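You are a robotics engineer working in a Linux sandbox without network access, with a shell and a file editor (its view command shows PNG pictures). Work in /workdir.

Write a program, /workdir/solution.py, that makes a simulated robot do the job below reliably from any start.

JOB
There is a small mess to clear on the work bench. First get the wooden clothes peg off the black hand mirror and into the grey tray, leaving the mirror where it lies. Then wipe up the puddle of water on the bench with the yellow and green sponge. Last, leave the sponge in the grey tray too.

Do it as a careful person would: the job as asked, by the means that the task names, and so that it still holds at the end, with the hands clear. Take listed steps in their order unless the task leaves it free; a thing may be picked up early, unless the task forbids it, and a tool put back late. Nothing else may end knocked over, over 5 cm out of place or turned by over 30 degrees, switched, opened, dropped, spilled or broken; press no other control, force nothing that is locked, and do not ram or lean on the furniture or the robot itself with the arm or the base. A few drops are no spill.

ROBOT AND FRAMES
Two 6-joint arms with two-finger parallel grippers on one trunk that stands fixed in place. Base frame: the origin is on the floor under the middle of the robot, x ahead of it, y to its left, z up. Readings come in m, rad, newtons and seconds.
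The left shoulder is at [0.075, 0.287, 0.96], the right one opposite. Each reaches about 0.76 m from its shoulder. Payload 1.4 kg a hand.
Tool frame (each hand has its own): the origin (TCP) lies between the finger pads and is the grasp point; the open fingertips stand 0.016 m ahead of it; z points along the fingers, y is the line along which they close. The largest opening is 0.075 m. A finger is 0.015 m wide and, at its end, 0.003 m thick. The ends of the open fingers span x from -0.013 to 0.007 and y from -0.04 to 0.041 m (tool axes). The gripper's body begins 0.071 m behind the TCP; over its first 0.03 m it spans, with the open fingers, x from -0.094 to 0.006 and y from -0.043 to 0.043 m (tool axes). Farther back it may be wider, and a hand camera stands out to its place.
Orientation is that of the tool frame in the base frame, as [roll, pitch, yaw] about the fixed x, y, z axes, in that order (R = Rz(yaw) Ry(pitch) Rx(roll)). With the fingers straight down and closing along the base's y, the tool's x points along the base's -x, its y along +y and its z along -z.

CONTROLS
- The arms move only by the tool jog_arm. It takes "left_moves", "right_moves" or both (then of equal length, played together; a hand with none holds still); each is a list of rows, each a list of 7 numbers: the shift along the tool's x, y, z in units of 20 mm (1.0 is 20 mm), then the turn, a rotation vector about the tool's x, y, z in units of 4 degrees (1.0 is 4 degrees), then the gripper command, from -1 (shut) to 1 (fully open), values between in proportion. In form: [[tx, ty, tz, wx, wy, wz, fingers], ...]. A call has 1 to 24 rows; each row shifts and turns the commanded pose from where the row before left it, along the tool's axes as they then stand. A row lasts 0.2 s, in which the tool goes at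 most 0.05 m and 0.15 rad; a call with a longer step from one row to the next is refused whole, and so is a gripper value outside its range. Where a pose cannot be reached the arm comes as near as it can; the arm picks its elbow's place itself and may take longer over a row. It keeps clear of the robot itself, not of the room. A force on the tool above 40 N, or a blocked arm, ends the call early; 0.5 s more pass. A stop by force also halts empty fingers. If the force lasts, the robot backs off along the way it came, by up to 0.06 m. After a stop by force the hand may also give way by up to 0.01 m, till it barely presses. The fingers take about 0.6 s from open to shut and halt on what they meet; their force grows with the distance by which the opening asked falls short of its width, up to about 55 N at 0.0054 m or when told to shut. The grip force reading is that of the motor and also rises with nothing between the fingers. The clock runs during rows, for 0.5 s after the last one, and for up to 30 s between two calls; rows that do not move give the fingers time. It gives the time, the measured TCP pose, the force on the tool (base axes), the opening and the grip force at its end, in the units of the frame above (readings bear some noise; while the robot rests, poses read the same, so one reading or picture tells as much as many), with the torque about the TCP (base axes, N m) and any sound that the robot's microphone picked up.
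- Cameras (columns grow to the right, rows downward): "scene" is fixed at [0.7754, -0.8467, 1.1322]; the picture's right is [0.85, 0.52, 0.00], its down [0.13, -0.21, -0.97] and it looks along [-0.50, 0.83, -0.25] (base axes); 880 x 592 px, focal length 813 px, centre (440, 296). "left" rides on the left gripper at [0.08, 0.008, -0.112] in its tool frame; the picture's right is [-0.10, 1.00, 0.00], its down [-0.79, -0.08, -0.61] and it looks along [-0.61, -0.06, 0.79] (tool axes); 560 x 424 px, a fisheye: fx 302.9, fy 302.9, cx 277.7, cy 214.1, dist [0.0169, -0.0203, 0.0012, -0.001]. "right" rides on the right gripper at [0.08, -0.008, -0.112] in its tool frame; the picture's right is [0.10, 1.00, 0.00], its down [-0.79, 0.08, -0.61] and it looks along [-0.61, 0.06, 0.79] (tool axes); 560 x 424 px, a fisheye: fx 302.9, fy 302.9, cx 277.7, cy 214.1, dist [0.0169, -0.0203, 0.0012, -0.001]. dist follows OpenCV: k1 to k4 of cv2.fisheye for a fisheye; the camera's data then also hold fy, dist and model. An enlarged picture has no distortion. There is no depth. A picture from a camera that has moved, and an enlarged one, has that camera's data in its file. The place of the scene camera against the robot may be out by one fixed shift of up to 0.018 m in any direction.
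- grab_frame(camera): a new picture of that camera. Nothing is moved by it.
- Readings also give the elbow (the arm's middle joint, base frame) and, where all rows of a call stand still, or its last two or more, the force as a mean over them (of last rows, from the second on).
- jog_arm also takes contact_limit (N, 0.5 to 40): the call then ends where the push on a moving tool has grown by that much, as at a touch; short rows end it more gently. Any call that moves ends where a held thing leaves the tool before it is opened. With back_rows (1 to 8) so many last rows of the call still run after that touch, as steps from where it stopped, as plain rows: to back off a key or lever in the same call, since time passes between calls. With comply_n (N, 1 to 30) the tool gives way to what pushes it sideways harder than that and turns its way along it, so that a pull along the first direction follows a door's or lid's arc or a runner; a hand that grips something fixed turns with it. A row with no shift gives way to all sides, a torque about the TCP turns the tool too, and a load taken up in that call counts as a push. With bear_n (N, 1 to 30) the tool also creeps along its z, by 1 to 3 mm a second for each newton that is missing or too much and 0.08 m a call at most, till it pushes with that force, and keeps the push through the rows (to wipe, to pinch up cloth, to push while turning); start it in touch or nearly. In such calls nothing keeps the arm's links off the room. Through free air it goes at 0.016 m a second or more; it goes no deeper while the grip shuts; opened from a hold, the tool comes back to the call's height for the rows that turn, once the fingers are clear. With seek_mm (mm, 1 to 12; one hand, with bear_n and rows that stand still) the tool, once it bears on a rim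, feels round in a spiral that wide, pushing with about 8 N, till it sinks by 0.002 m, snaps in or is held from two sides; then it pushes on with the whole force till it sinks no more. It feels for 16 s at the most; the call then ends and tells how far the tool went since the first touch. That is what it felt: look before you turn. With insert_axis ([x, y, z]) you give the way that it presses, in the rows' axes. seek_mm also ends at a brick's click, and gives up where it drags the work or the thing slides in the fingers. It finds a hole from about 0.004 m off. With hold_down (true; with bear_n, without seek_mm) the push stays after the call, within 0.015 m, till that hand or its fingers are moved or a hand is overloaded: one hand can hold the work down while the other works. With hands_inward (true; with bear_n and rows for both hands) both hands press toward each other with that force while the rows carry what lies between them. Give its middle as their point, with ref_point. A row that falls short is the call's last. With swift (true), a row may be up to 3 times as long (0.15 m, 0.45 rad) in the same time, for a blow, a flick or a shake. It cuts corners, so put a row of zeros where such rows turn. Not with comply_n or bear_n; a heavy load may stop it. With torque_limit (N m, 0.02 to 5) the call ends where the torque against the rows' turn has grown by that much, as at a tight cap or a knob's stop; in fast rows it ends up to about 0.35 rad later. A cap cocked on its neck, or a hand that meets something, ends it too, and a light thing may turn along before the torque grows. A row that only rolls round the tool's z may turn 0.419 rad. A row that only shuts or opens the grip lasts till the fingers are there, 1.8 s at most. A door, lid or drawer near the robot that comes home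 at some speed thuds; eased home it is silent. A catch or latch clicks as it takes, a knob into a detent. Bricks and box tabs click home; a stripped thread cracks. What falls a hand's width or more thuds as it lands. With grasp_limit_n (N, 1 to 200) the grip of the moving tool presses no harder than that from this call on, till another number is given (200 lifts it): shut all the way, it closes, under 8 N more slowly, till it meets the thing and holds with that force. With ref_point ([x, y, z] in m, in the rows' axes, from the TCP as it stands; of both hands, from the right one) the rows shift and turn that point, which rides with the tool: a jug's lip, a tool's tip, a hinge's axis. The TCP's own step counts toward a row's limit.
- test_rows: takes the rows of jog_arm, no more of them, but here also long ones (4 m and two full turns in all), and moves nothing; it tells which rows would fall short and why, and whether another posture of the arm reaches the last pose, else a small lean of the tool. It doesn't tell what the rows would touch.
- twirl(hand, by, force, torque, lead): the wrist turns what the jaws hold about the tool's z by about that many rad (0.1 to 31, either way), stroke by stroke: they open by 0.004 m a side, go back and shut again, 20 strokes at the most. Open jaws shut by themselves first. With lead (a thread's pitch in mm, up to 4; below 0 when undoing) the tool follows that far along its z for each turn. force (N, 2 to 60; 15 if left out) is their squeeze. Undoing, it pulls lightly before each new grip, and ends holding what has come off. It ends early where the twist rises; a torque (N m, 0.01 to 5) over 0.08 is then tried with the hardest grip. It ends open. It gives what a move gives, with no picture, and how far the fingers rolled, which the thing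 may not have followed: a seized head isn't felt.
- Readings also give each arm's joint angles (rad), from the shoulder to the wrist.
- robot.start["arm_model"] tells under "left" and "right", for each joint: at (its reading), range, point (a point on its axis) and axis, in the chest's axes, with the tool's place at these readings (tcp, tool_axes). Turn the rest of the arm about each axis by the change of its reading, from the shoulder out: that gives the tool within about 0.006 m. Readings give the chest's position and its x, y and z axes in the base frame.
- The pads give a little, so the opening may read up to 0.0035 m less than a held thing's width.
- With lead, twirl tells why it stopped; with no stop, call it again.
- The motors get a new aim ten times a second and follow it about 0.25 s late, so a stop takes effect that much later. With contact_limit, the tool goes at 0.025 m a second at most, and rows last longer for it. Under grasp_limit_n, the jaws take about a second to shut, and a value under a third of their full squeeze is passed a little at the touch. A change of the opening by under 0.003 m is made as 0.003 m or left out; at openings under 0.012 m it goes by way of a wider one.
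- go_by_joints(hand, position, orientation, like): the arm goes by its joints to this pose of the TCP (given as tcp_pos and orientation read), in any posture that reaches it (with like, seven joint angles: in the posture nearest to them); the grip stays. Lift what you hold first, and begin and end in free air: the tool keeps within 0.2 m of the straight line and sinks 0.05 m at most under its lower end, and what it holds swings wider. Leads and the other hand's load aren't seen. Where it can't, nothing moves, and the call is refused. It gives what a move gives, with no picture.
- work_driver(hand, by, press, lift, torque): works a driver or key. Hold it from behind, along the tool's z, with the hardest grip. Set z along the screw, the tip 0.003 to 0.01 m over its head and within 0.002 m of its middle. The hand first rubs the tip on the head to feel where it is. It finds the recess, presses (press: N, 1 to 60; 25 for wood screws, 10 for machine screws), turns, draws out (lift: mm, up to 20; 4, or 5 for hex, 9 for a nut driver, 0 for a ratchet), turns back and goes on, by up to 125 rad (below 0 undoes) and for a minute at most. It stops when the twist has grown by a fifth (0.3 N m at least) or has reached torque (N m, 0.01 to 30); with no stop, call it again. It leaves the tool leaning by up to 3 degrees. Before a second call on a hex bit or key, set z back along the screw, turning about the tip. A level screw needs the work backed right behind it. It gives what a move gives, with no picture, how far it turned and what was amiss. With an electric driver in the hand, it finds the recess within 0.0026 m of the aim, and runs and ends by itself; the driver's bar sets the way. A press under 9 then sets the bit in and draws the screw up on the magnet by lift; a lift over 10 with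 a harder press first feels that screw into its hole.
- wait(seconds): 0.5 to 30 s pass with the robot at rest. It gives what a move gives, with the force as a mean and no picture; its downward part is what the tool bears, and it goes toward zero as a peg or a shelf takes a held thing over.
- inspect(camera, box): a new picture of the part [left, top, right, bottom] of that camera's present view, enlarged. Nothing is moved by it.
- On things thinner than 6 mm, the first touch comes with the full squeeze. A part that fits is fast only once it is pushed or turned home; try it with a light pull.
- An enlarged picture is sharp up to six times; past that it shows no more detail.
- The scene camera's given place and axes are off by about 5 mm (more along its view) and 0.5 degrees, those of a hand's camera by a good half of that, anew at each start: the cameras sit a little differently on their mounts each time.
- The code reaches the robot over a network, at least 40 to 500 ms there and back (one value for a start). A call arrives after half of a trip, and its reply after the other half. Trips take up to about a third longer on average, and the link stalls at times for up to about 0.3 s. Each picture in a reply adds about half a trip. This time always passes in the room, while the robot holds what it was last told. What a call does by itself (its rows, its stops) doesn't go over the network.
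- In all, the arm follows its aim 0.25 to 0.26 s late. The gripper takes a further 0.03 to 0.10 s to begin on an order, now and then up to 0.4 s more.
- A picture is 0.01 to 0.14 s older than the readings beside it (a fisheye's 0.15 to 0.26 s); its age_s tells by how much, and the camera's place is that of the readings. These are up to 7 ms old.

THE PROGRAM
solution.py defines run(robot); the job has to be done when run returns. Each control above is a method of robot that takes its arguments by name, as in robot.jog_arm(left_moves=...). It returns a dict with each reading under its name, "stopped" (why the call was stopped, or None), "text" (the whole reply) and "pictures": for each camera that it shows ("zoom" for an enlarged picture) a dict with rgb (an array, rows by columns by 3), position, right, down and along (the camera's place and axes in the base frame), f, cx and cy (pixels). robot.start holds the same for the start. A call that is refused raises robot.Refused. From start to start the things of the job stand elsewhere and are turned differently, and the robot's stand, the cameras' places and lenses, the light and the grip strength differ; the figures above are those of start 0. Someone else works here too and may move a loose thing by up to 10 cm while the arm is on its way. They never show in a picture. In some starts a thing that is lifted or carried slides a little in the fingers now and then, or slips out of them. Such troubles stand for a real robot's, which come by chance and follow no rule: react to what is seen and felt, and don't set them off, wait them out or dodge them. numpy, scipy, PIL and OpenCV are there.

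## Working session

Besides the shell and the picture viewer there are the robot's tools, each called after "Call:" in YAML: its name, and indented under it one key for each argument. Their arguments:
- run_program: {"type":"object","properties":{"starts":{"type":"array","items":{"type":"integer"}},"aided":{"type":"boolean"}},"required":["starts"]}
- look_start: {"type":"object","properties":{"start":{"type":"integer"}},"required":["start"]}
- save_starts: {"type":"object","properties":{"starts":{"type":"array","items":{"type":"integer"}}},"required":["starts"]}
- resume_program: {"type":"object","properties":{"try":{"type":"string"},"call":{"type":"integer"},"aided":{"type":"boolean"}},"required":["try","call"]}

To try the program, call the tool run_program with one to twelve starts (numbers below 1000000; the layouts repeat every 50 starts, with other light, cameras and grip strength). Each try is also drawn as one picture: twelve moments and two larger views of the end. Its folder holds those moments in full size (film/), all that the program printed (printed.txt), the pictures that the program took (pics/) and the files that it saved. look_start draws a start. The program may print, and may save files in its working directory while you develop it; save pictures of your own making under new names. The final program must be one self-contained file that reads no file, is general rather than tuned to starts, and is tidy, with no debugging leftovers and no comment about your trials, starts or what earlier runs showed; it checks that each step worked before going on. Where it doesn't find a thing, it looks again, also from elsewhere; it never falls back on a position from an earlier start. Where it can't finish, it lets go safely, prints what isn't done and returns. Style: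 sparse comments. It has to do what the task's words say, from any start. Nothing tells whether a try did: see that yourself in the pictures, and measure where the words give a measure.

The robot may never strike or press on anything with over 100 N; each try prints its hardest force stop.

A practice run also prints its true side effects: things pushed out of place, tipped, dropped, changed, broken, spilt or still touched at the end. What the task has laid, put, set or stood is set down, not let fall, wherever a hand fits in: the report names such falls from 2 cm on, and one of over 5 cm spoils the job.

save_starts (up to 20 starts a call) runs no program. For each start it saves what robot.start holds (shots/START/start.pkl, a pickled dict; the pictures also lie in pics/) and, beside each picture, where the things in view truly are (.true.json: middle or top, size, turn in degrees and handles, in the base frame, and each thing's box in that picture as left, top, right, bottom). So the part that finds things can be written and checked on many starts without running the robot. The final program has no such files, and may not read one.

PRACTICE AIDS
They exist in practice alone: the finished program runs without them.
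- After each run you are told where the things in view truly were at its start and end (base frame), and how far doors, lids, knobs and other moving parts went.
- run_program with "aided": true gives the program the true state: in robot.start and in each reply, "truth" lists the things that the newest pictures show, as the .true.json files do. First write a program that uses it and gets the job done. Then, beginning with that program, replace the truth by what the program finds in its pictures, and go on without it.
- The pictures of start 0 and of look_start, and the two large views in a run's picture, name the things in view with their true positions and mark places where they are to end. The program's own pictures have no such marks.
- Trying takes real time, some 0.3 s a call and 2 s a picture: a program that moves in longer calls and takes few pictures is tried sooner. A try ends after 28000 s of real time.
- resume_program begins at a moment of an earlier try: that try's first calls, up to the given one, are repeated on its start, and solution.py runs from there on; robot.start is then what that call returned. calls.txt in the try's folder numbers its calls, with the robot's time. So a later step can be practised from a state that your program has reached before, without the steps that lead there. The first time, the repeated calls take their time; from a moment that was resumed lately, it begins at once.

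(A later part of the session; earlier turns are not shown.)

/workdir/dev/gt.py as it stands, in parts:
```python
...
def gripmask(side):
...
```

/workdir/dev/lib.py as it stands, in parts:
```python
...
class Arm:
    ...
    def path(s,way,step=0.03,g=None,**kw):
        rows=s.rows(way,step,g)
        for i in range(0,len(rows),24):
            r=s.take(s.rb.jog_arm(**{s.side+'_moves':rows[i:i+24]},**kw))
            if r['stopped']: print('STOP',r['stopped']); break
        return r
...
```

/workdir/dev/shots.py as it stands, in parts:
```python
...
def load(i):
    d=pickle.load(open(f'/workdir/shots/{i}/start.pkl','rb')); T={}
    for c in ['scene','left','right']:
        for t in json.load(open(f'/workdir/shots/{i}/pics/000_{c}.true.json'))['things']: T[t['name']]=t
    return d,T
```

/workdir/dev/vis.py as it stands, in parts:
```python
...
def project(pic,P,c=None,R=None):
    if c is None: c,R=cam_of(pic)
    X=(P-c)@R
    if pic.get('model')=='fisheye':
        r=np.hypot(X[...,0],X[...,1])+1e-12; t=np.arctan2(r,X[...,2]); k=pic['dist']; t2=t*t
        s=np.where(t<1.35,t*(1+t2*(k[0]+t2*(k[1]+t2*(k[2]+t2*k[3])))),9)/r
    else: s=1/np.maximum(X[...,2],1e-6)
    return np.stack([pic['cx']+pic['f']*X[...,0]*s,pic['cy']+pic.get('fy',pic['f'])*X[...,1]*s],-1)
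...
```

```bash
cd /workdir; cat dev/gt.py dev/aid.py dev/shots.py dev/sheet.py; cat solution.py; nproc; free -g; python3 -c "import cv2,scipy,numpy;print(cv2.__version__,scipy.__version__,numpy.__version__)"
```

```text
import sys; sys.path.insert(0,'/workdir/dev')
from lib import *; from vis import *
from scipy.optimize import least_squares
from scipy.ndimage import map_coordinates
def gripmask(side):
    try: return np.load(f'/workdir/tmp/gm_{side}.npy')
    except Exception: pass
    ims=[]
    for s in [2,3,5,20]:
        T,out=pickle.load(open(f'/workdir/runs/004_start{s}/cal.pkl','rb'))
        ims+=[o['pic']['rgb'].max(2) for o in out if o['side']==side]
    m=(np.percentile(ims,85,axis=0)<85).astype(np.uint8); m[330:]=1
    m=cv2.dilate(m,np.ones((15,15),np.uint8)); np.save(f'/workdir/tmp/gm_{side}.npy',m); return m
def fit(pic,side,T,edge_x,draw=False):
    gm=gripmask(side); im=pic['rgb'].astype(np.float32); L=np.log(im+8)
    lum=cv2.GaussianBlur(L.mean(2),(0,0),0.8); grn=cv2.GaussianBlur(L[...,0]-L[...,1],(0,0),0.8)*3
    O=outlines(T); m=T['hand mirror']['centre']
    ys=np.linspace(-0.5,0.1,25); O['edge']=(np.c_[np.full(25,edge_x),ys,np.full(25,0.799)],np.tile([1.,0,0],(25,1)))
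    del O['peg']
    P=[];N=[];K=[]
    for k,(p,n) in O.items():
        keep=np.ones(len(p),bool)
        if k=='handle': keep=p[:,1]>m[1]+0.06
        if k=='disc': keep=p[:,1]<m[1]-0.015
        if k=='tray': keep=p[:,0]>edge_x+0.02
        P.append(p[keep]);N.append(n[keep]);K+=[k]*keep.sum()
    P=np.vstack(P);N=np.vstack(N);K=np.array(K)
    c0,R0=cam_of(pic); x=np.zeros(6)
    pr=lambda x,P: project(pic,P,c0+x[:3]*.01,rv(x[3:]*.01)@R0)
    for rng in [20,12,6,3,2]:
        u=pr(x,P); t=pr(x,P+np.cross(N,[0,0,1])*1e-3)-u; n=np.c_[-t[:,1],t[:,0]]; n/=np.linalg.norm(n,axis=1)[:,None]+1e-9
        n*=np.sign(((pr(x,P+N*1e-3)-u)*n).sum(1))[:,None]
        v=(u[:,0]>8)&(u[:,0]<552)&(u[:,1]>8)&(u[:,1]<416); v[v]=gm[u[v,1].astype(int),u[v,0].astype(int)]==0
        s=np.arange(-rng-1,rng+1.01,.25); S=u[:,None]+n[:,None]*s[None,:,None]-0.5
        g=lambda I: map_coordinates(I,[S[...,1],S[...,0]],order=1,mode='nearest')
        prof=np.where((K=='sponge')[:,None],g(grn),g(lum)); d=prof[:,8:]-prof[:,:-8]; j=d.argmax(1); v&=d.max(1)>0.2
        tgt=u+n*s[4:-4][j][:,None]
        f=lambda x: np.r_[((pr(x,P[v])-tgt[v])*n[v]).sum(1),x[:3]*0.3,x[3:]*0.05]
        r=least_squares(f,x,loss='cauchy',f_scale=max(rng/5,.6)); x=r.x
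    res=r.fun[:-6]; sd=np.sqrt(np.diag(np.linalg.inv(r.jac.T@r.jac)))
    if draw:
        im=pic['rgb'][:,:,::-1].copy()
        for a,b in zip(pr(x,P),v): cv2.circle(im,(int(a[0]),int(a[1])),1,(255,0,255) if b else (255,255,0),-1)
        return im
    return c0+x[:3]*.01,rv(x[3:]*.01)@R0,np.median(abs(res)),(abs(res)<1).sum(),sd
if __name__=='__main__':
    for s in sys.argv[1:]:
        T,out=pickle.load(open(f'runs/004_start{s}/cal.pkl','rb'))
        for i,o in enumerate(out):
            c,R,e,n,sd=fit(o['pic'],o['side'],T,T['hand mirror']['centre'][0]-0.12)
            c0,R0=cam_of(o['pic']); dR=R@R0.T; tcp=c+dR@(o['p']-c0)
            print(s,i,o['side'][0],'q',np.round(o['q'],1),'dTCP',np.round((tcp-o['p'])*1000,0),'dRw',np.round(np.degrees(log(dR)),1),'dRt',np.round(np.degrees(o['R'].T@log(dR)),1),'e%.2f'%e,n,np.round(sd[:3].max()*10,1))
from gt import *
D=np.radians
class AArm(Arm):
    dp=np.zeros(3); dR=np.eye(3)
    def fix(s,T,tag=''):
        r=s.rb.grab_frame(camera=s.side); pic=r['pictures'][s.side]
        for t in r['truth']: T[t['name']]=t
        c,R,e,n,sd=fit(pic,s.side,T,T['hand mirror']['centre'][0]-0.12); c0,R0=cam_of(pic)
        s.dR=R@R0.T; s.dp=c+s.dR@(s.p-c0)-s.p
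        print('fix',tag,'dp',np.round(s.dp*1000,1),'dR',np.round(np.degrees(log(s.dR)),1),round(e,2),n)
    def tgo(s,p,R,**k): s.reach(np.array(p)-s.dp,s.dR.T@R,**k)
    @property
    def tp(s): return s.p+s.dp
def shot(robot,T,box=None):
    pic=robot.start['pictures']['scene']; m=np.array(T['hand mirror']['centre'])+[0.03,0.22,0.02]
    u=project(pic,m); r=robot.inspect(camera='scene',box=[int(max(0,u[0]-150)),int(max(0,u[1]-110)),int(min(880,u[0]+150)),int(min(592,u[1]+90))])
    for t in r['truth']: T[t['name']]=t
    print('   sponge',T['sponge']['centre'],np.round(np.degrees(sponge_pose(T['sponge'])[2])),T['sponge']['top_z'])
import json,pickle,numpy as np
def load(i):
    d=pickle.load(open(f'/workdir/shots/{i}/start.pkl','rb')); T={}
    for c in ['scene','left','right']:
        for t in json.load(open(f'/workdir/shots/{i}/pics/000_{c}.true.json'))['things']: T[t['name']]=t
    return d,T
import sys,glob,cv2,numpy as np,os
def sheet(files,cols,w,out='/workdir/tmp/m0.png'):
    ims=[]
    for f in files:
        im=cv2.imread(f); h=int(w*0.72); s=min(w/im.shape[1],h/im.shape[0]); im=cv2.resize(im,None,fx=s,fy=s,interpolation=cv2.INTER_AREA)[:h,:w]
        im=np.pad(im,((0,h-im.shape[0]),(0,w-im.shape[1]),(0,0))); cv2.putText(im,os.path.basename(f)[:-4],(4,16),0,0.55,(0,255,255),2); ims.append(im)
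    while len(ims)%cols: ims.append(ims[0]*0)
    cv2.imwrite(out,np.vstack([np.hstack(ims[r:r+cols]) for r in range(0,len(ims),cols)]))
if __name__=='__main__':
    fs=[f for f in sorted(glob.glob(sys.argv[1]+'/pics/*.png')) if not os.path.basename(f).startswith('000')]
    cols=int(sys.argv[2]); w=int(sys.argv[3])
    if len(sys.argv)>4:
        lo,hi=int(sys.argv[4]),int(sys.argv[5]); fs=[f for f in fs if lo<=int(os.path.basename(f).split('_')[0])<=hi]
    sheet(fs,cols,w)
import sys; sys.path.insert(0,'/workdir/dev')
from aid import *
def go(a,p,e,g=None):
    e=np.radians(e); p=np.array(p,float); p0=a.cp.copy(); e0=a.e
    n=int(max(np.linalg.norm(p-p0)/0.035,np.abs(e-e0).sum()/0.11,1))+1
    a.path([(p0+(p-p0)*t,ori(*(e0+(e-e0)*t))) for t in np.arange(1,n+1)/n],step=0.045,g=g); a.e=e
def run(robot):
    sys.stdout=open('log.txt','w',buffering=1)
    T={t['name']:t for t in robot.start['truth']}; out=[]
    mx,my,_=T['hand mirror']['centre']
    A={s:Arm(robot,s) for s in ['left','right']}
    def snap(a,tag):
        r=robot.grab_frame(camera=a.side)
        out.append(dict(tag=tag,side=a.side,p=a.p,R=a.R,q=a.q,gap=a.gap,cp=a.cp,pic=r['pictures'][a.side],truth=r['truth'])); a.show(tag)
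    for a in A.values():
        a.joints([0.24,a.p[1],1.03],ori(0,D(10))); a.e=np.radians([0,10,0])
    l,r=A['left'],A['right']
    go(l,[0.28,l.p[1],1.07],[0,28,0]); go(l,[0.33,0.10,1.07],[0,28,0]); snap(l,'L1')
    go(l,[0.31,0.38,1.07],[-15,28,0]); snap(l,'L2')
    go(r,[0.33,-0.12,1.07],[10,28,0]); snap(r,'R1')
    g=np.array([mx,my-0.008,0.8315])
    go(r,g+[0,-0.02,0.09],[90,15,0]); snap(r,'P1'); go(r,g+[0,0,0.03],[90,12,0],g=0); snap(r,'P2'); go(r,g+[0,0,0.09],[90,15,0],g=1)
    x,y,yaw=sponge_pose(T['sponge']); best=None
    for side in ['left','right']:
        for roll in range(-20,21,5):
            for pt in range(-20,50,5):
                for yw in (yaw,yaw+np.pi):
                    yw=(yw+np.pi)%(2*np.pi)-np.pi; g=np.array([x-0.01*np.cos(yw),y-0.01*np.sin(yw),0.828]); R=ori(yw,D(pt),D(roll)); c=abs(roll)*3+abs(pt)
                    if (best is None or c<best[0]) and ok(side,g,R,dmax=0.508) and ok(side,g-0.09*R[:,2],R,dmax=0.51): best=(c,side,g,R,[np.degrees(yw),pt,roll])
    if best:
        _,side,g,R,e=best; print(side,e); a=A[side]
        if side=='left': go(r,[0.3,-0.35,1.0],[30,20,0]); go(l,[0.33,0.05,1.07],[-10,28,0]); go(l,[0.42,0.0,0.98],[-20,28,0])
        else: go(r,[0.42,my,0.98],[30,20,0])
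        go(a,g-0.08*R[:,2]+[0,0,0.03],e); snap(a,'S1'); go(a,g-0.03*R[:,2]+[0,0,0.035],e); snap(a,'S2')
        s=robot.grab_frame(camera='scene'); out.append(dict(tag='scene',side=side,p=a.p,R=a.R,q=a.q,gap=a.gap,pic=s['pictures']['scene'],truth=s['truth']))
    pickle.dump((T,out),open('cal.pkl','wb'))
2
               total        used        free      shared  buff/cache   available
Mem:               3           0           3           0           0           3
Swap:              0           0           0
4.12.0 1.16.1 2.3.5
```

```bash
cd /workdir; cat > tmp/t.py <<'E'
import sys; sys.path.insert(0,'dev')
from lib import *
def mont(ims,cols,out,w=None):
    ims=[cv2.resize(i,(w,int(w*i.shape[0]/i.shape[1])),interpolation=cv2.INTER_AREA) if w else i for i in ims]
    h=max(i.shape[0] for i in ims); W=max(i.shape[1] for i in ims)
    ims=[np.pad(i,((0,h-i.shape[0]),(0,W-i.shape[1]),(0,0))) for i in ims]
    while len(ims)%cols: ims.append(ims[0]*0)
    cv2.imwrite(out,np.vstack([np.hstack(ims[r:r+cols]) for r in range(0,len(ims),cols)])[:,:,::-1])
if __name__=='__main__':
    ims=[]
    for s in [0,3,4]:
        T,out=pickle.load(open(f'runs/007_start{s}/cal.pkl','rb'))
        for o in out:
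            im=o['pic']['rgb'].copy(); 
            if o['tag']=='scene': im=cv2.resize(im,(560,377))
            else: im=im[::-1,::-1].copy()
            cv2.putText(im,f"{s} {o['tag']} {o['side']}",(5,20),0,.7,(255,0,0),2); ims.append(im)
    mont(ims,4,'tmp/m0.png',450)
E
cp tmp/t.py dev/mt.py; python3 tmp/t.py
```

```text
(no output)
```

View /workdir/tmp/m0.png

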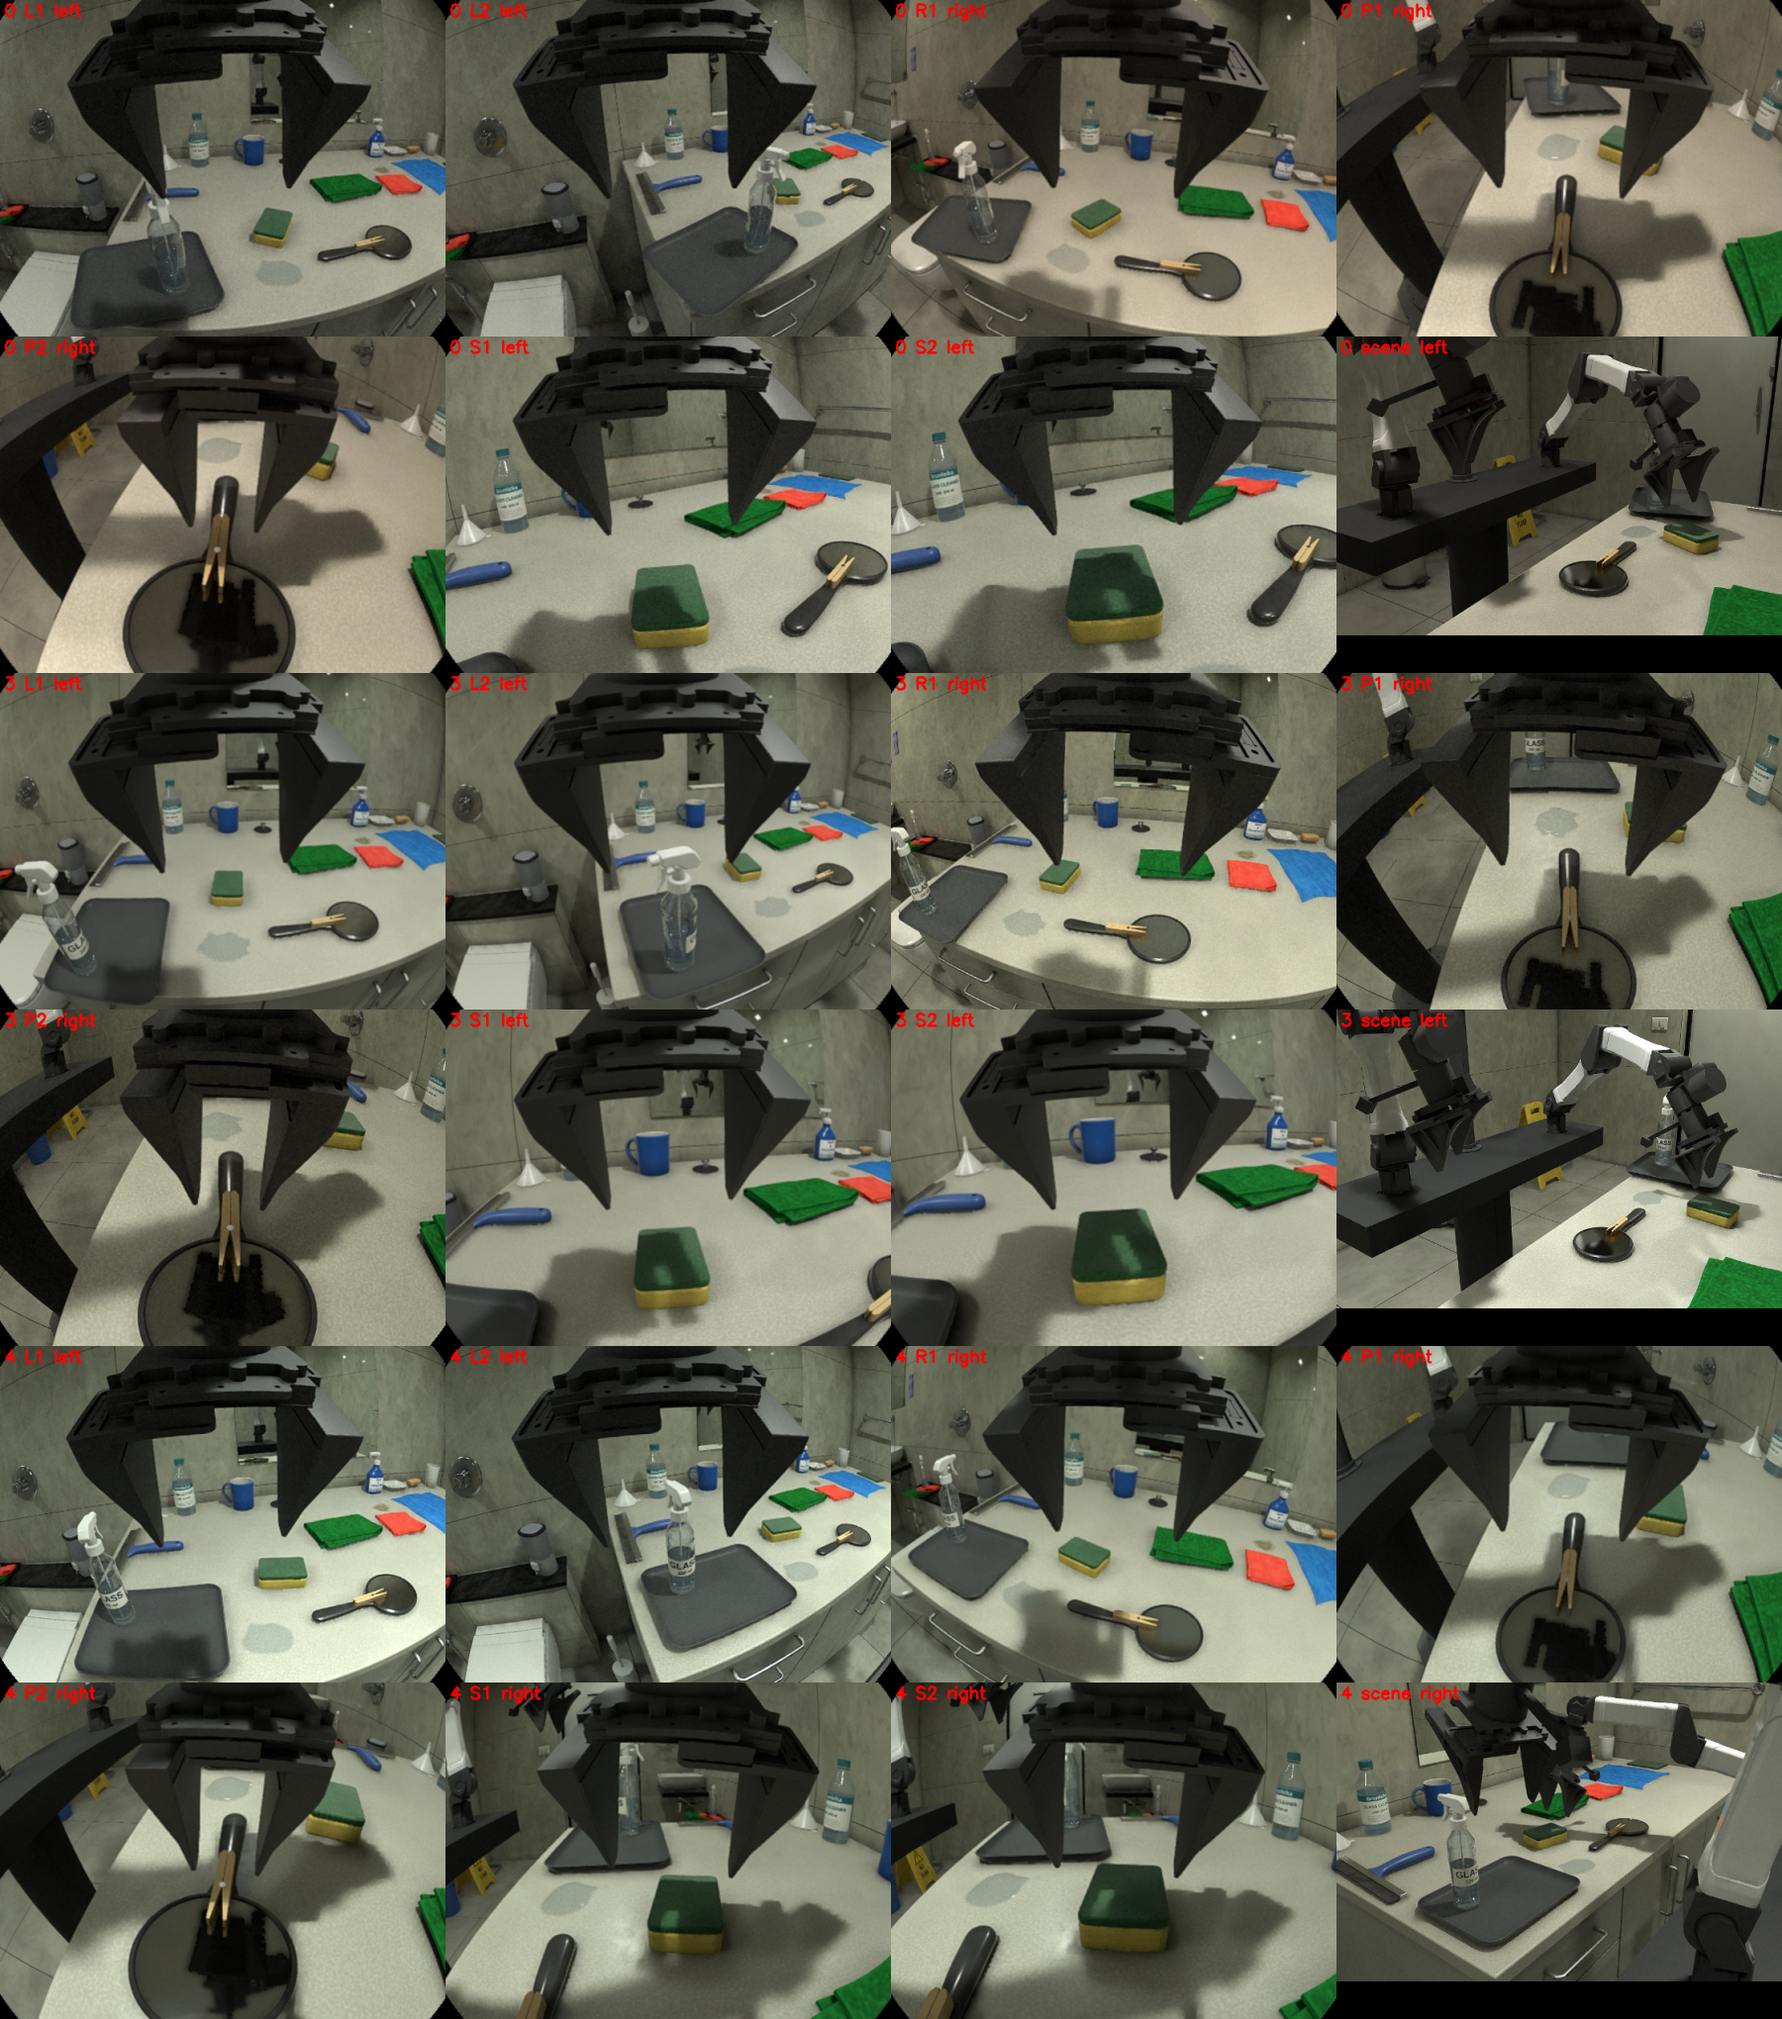

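```bash
cd /workdir; cat > tmp/t.py <<'E'
import sys; sys.path.insert(0,'dev')
from mt import *
ims=[]
for s in [6,7,14,16,21,25,26,27,28]:
    T,out=pickle.load(open(f'runs/007_start{s}/cal.pkl','rb'))
    for o in out:
        if o['tag'] not in('L1','L2','R1','S2'): continue
        im=o['pic']['rgb'][::-1,::-1][130:].copy()
        cv2.putText(im,f"{s} {o['tag']} {o['side']}",(5,20),0,.7,(255,0,0),2); ims.append(im)
mont(ims,4,'tmp/m0.png',450)
E
python3 tmp/t.py
```

```text
(no output)
```

View /workdir/tmp/m0.png

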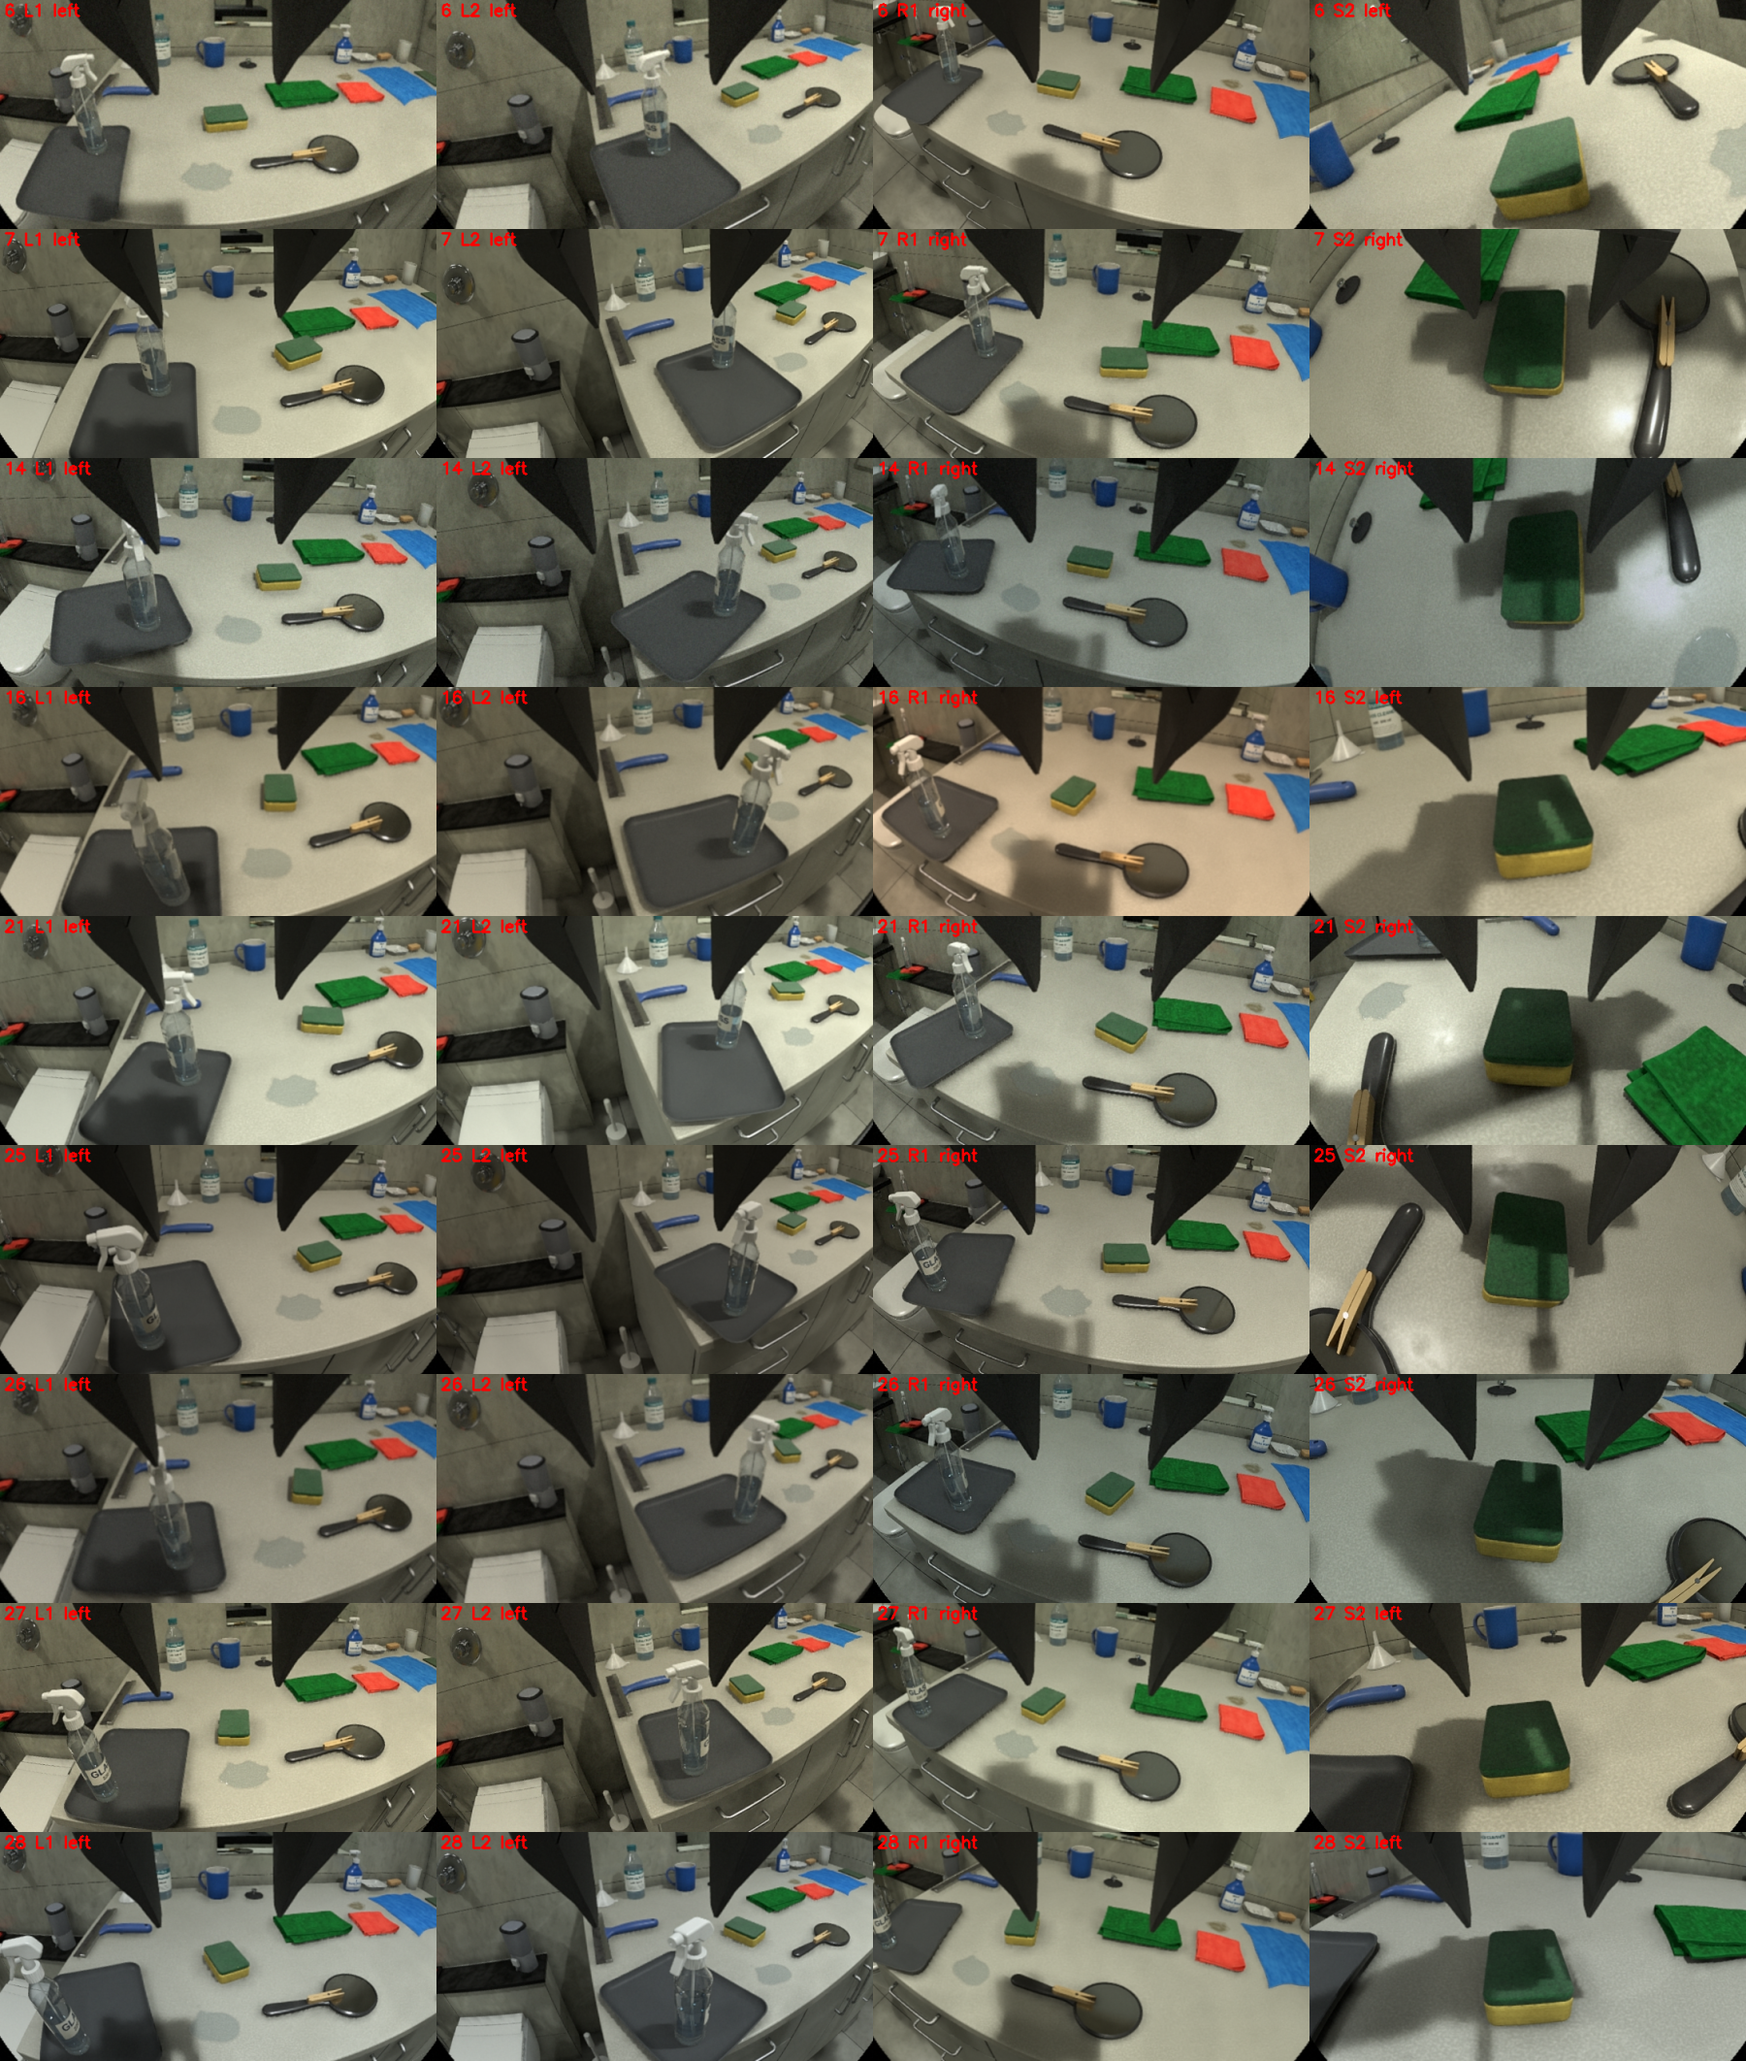

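```bash
cd /workdir; cat > tmp/t.py <<'E'
import sys; sys.path.insert(0,'dev')
from mt import *; from gt import *
import collections
S=collections.defaultdict(list); ims=[]
for s in [0,3,4,6,7,14,16,21,25,26,27,28]:
    T,out=pickle.load(open(f'runs/007_start{s}/cal.pkl','rb')); line=f'{s}:'
    for o in out:
        if o['tag']=='scene': continue
        pic=o['pic']; gm=gripmask(o['side']); im=cv2.GaussianBlur(pic['rgb'].astype(np.float32),(0,0),1)
        X,Y=np.meshgrid(np.arange(.4,.7,.005),np.arange(-.4,.35,.005)); u=project(pic,np.stack([X,Y,X*0+.8],-1)).reshape(-1,2).astype(int)
        u=u[(u[:,0]>=0)&(u[:,0]<560)&(u[:,1]>=0)&(u[:,1]<424)]; u=u[gm[u[:,1],u[:,0]]==0]; c=im[u[:,1],u[:,0]]
        l=c.mean(1); k=(l>np.percentile(l,50))&(l<np.percentile(l,90)); b=np.median(c[k],0)
        line+=f" {o['tag']}{o['side'][0]} {b[1]:.0f} {np.log(b[0]/b[1]):+.2f} {np.log(b[2]/b[1]):+.2f}|"
        n=np.log(im/b+0.04); a=n[...,0]-n[...,1]; bb=n[...,2]-n[...,0]
        if (s,o['tag']) in [(0,'L1'),(0,'P2'),(16,'L1'),(16,'R1'),(14,'S2'),(21,'R1'),(28,'L1'),(26,'P1')]:
            g=lambda v,k: np.dstack([np.clip(128+v*k,0,255).astype(np.uint8)]*3)[::-1,::-1][130:]
            ims+=[np.clip(im/b*190,0,255).astype(np.uint8)[::-1,::-1][130:],g(a,400),g(bb,600)]
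    print(line)
mont(ims,3,'tmp/m0.png')
E
python3 tmp/t.py
```

```text
0: L1l 159 +0.00 -0.12| L2l 171 -0.00 -0.12| R1r 172 +0.06 -0.15| P1r 167 +0.06 -0.14| P2r 167 +0.06 -0.15| S1l 184 +0.00 -0.12| S2l 178 +0.00 -0.12|
3: L1l 181 -0.00 -0.12| L2l 189 -0.00 -0.12| R1r 197 +0.00 -0.15| P1r 166 +0.00 -0.15| P2r 156 +0.00 -0.15| S1l 179 -0.01 -0.12| S2l 183 -0.01 -0.12|
4: L1l 215 -0.04 -0.12| L2l 213 -0.04 -0.12| R1r 190 -0.02 -0.14| P1r 168 -0.04 -0.14| P2r 178 -0.03 -0.14| S1r 167 -0.03 -0.14| S2r 165 -0.03 -0.14|
6: L1l 190 +0.02 -0.15| L2l 196 +0.02 -0.15| R1r 177 +0.03 -0.16| P1r 175 +0.03 -0.16| P2r 157 +0.03 -0.16| S1l 195 +0.02 -0.15| S2l 215 +0.02 -0.15|
7: L1l 182 +0.01 -0.16| L2l 185 +0.02 -0.16| R1r 174 +0.01 -0.16| P1r 172 +0.01 -0.16| P2r 157 +0.00 -0.16| S1r 169 +0.01 -0.16| S2r 160 +0.01 -0.16|
14: L1l 187 -0.02 -0.11| L2l 163 -0.01 -0.11| R1r 147 -0.06 -0.08| P1r 144 -0.06 -0.07| P2r 144 -0.06 -0.06| S1r 160 -0.06 -0.07| S2r 149 -0.06 -0.07|
16: L1l 174 +0.05 -0.17| L2l 173 +0.05 -0.17| R1r 177 +0.13 -0.21| P1r 151 +0.13 -0.22| P2r 156 +0.12 -0.22| S1l 184 +0.05 -0.17| S2l 184 +0.05 -0.17|
21: L1l 198 -0.00 -0.13| L2l 217 -0.00 -0.13| R1r 184 -0.01 -0.12| P1r 171 -0.01 -0.12| P2r 168 -0.01 -0.12| S1r 199 -0.01 -0.11| S2r 185 -0.01 -0.11|
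25: L1l 159 +0.04 -0.14| L2l 157 +0.04 -0.14| R1r 166 +0.02 -0.13| P1r 143 +0.02 -0.13| P2r 152 +0.02 -0.13| S1r 174 +0.02 -0.13| S2r 160 +0.02 -0.13|
26: L1l 149 +0.03 -0.13| L2l 158 +0.03 -0.13| R1r 149 -0.05 -0.09| P1r 151 -0.06 -0.09| P2r 143 -0.06 -0.09| S1r 144 -0.05 -0.09| S2r 151 -0.05 -0.09|
27: L1l 191 +0.03 -0.17| L2l 190 +0.03 -0.17| R1r 189 -0.00 -0.15| P1r 194 -0.01 -0.15| P2r 179 -0.00 -0.15| S1l 202 +0.03 -0.17| S2l 172 +0.03 -0.17|
28: L1l 174 -0.02 -0.07| L2l 178 -0.02 -0.07| R1r 169 +0.00 -0.14| P1r 157 -0.01 -0.13| P2r 152 -0.00 -0.15| S1l 156 -0.02 -0.07| S2l 158 -0.02 -0.07|
```

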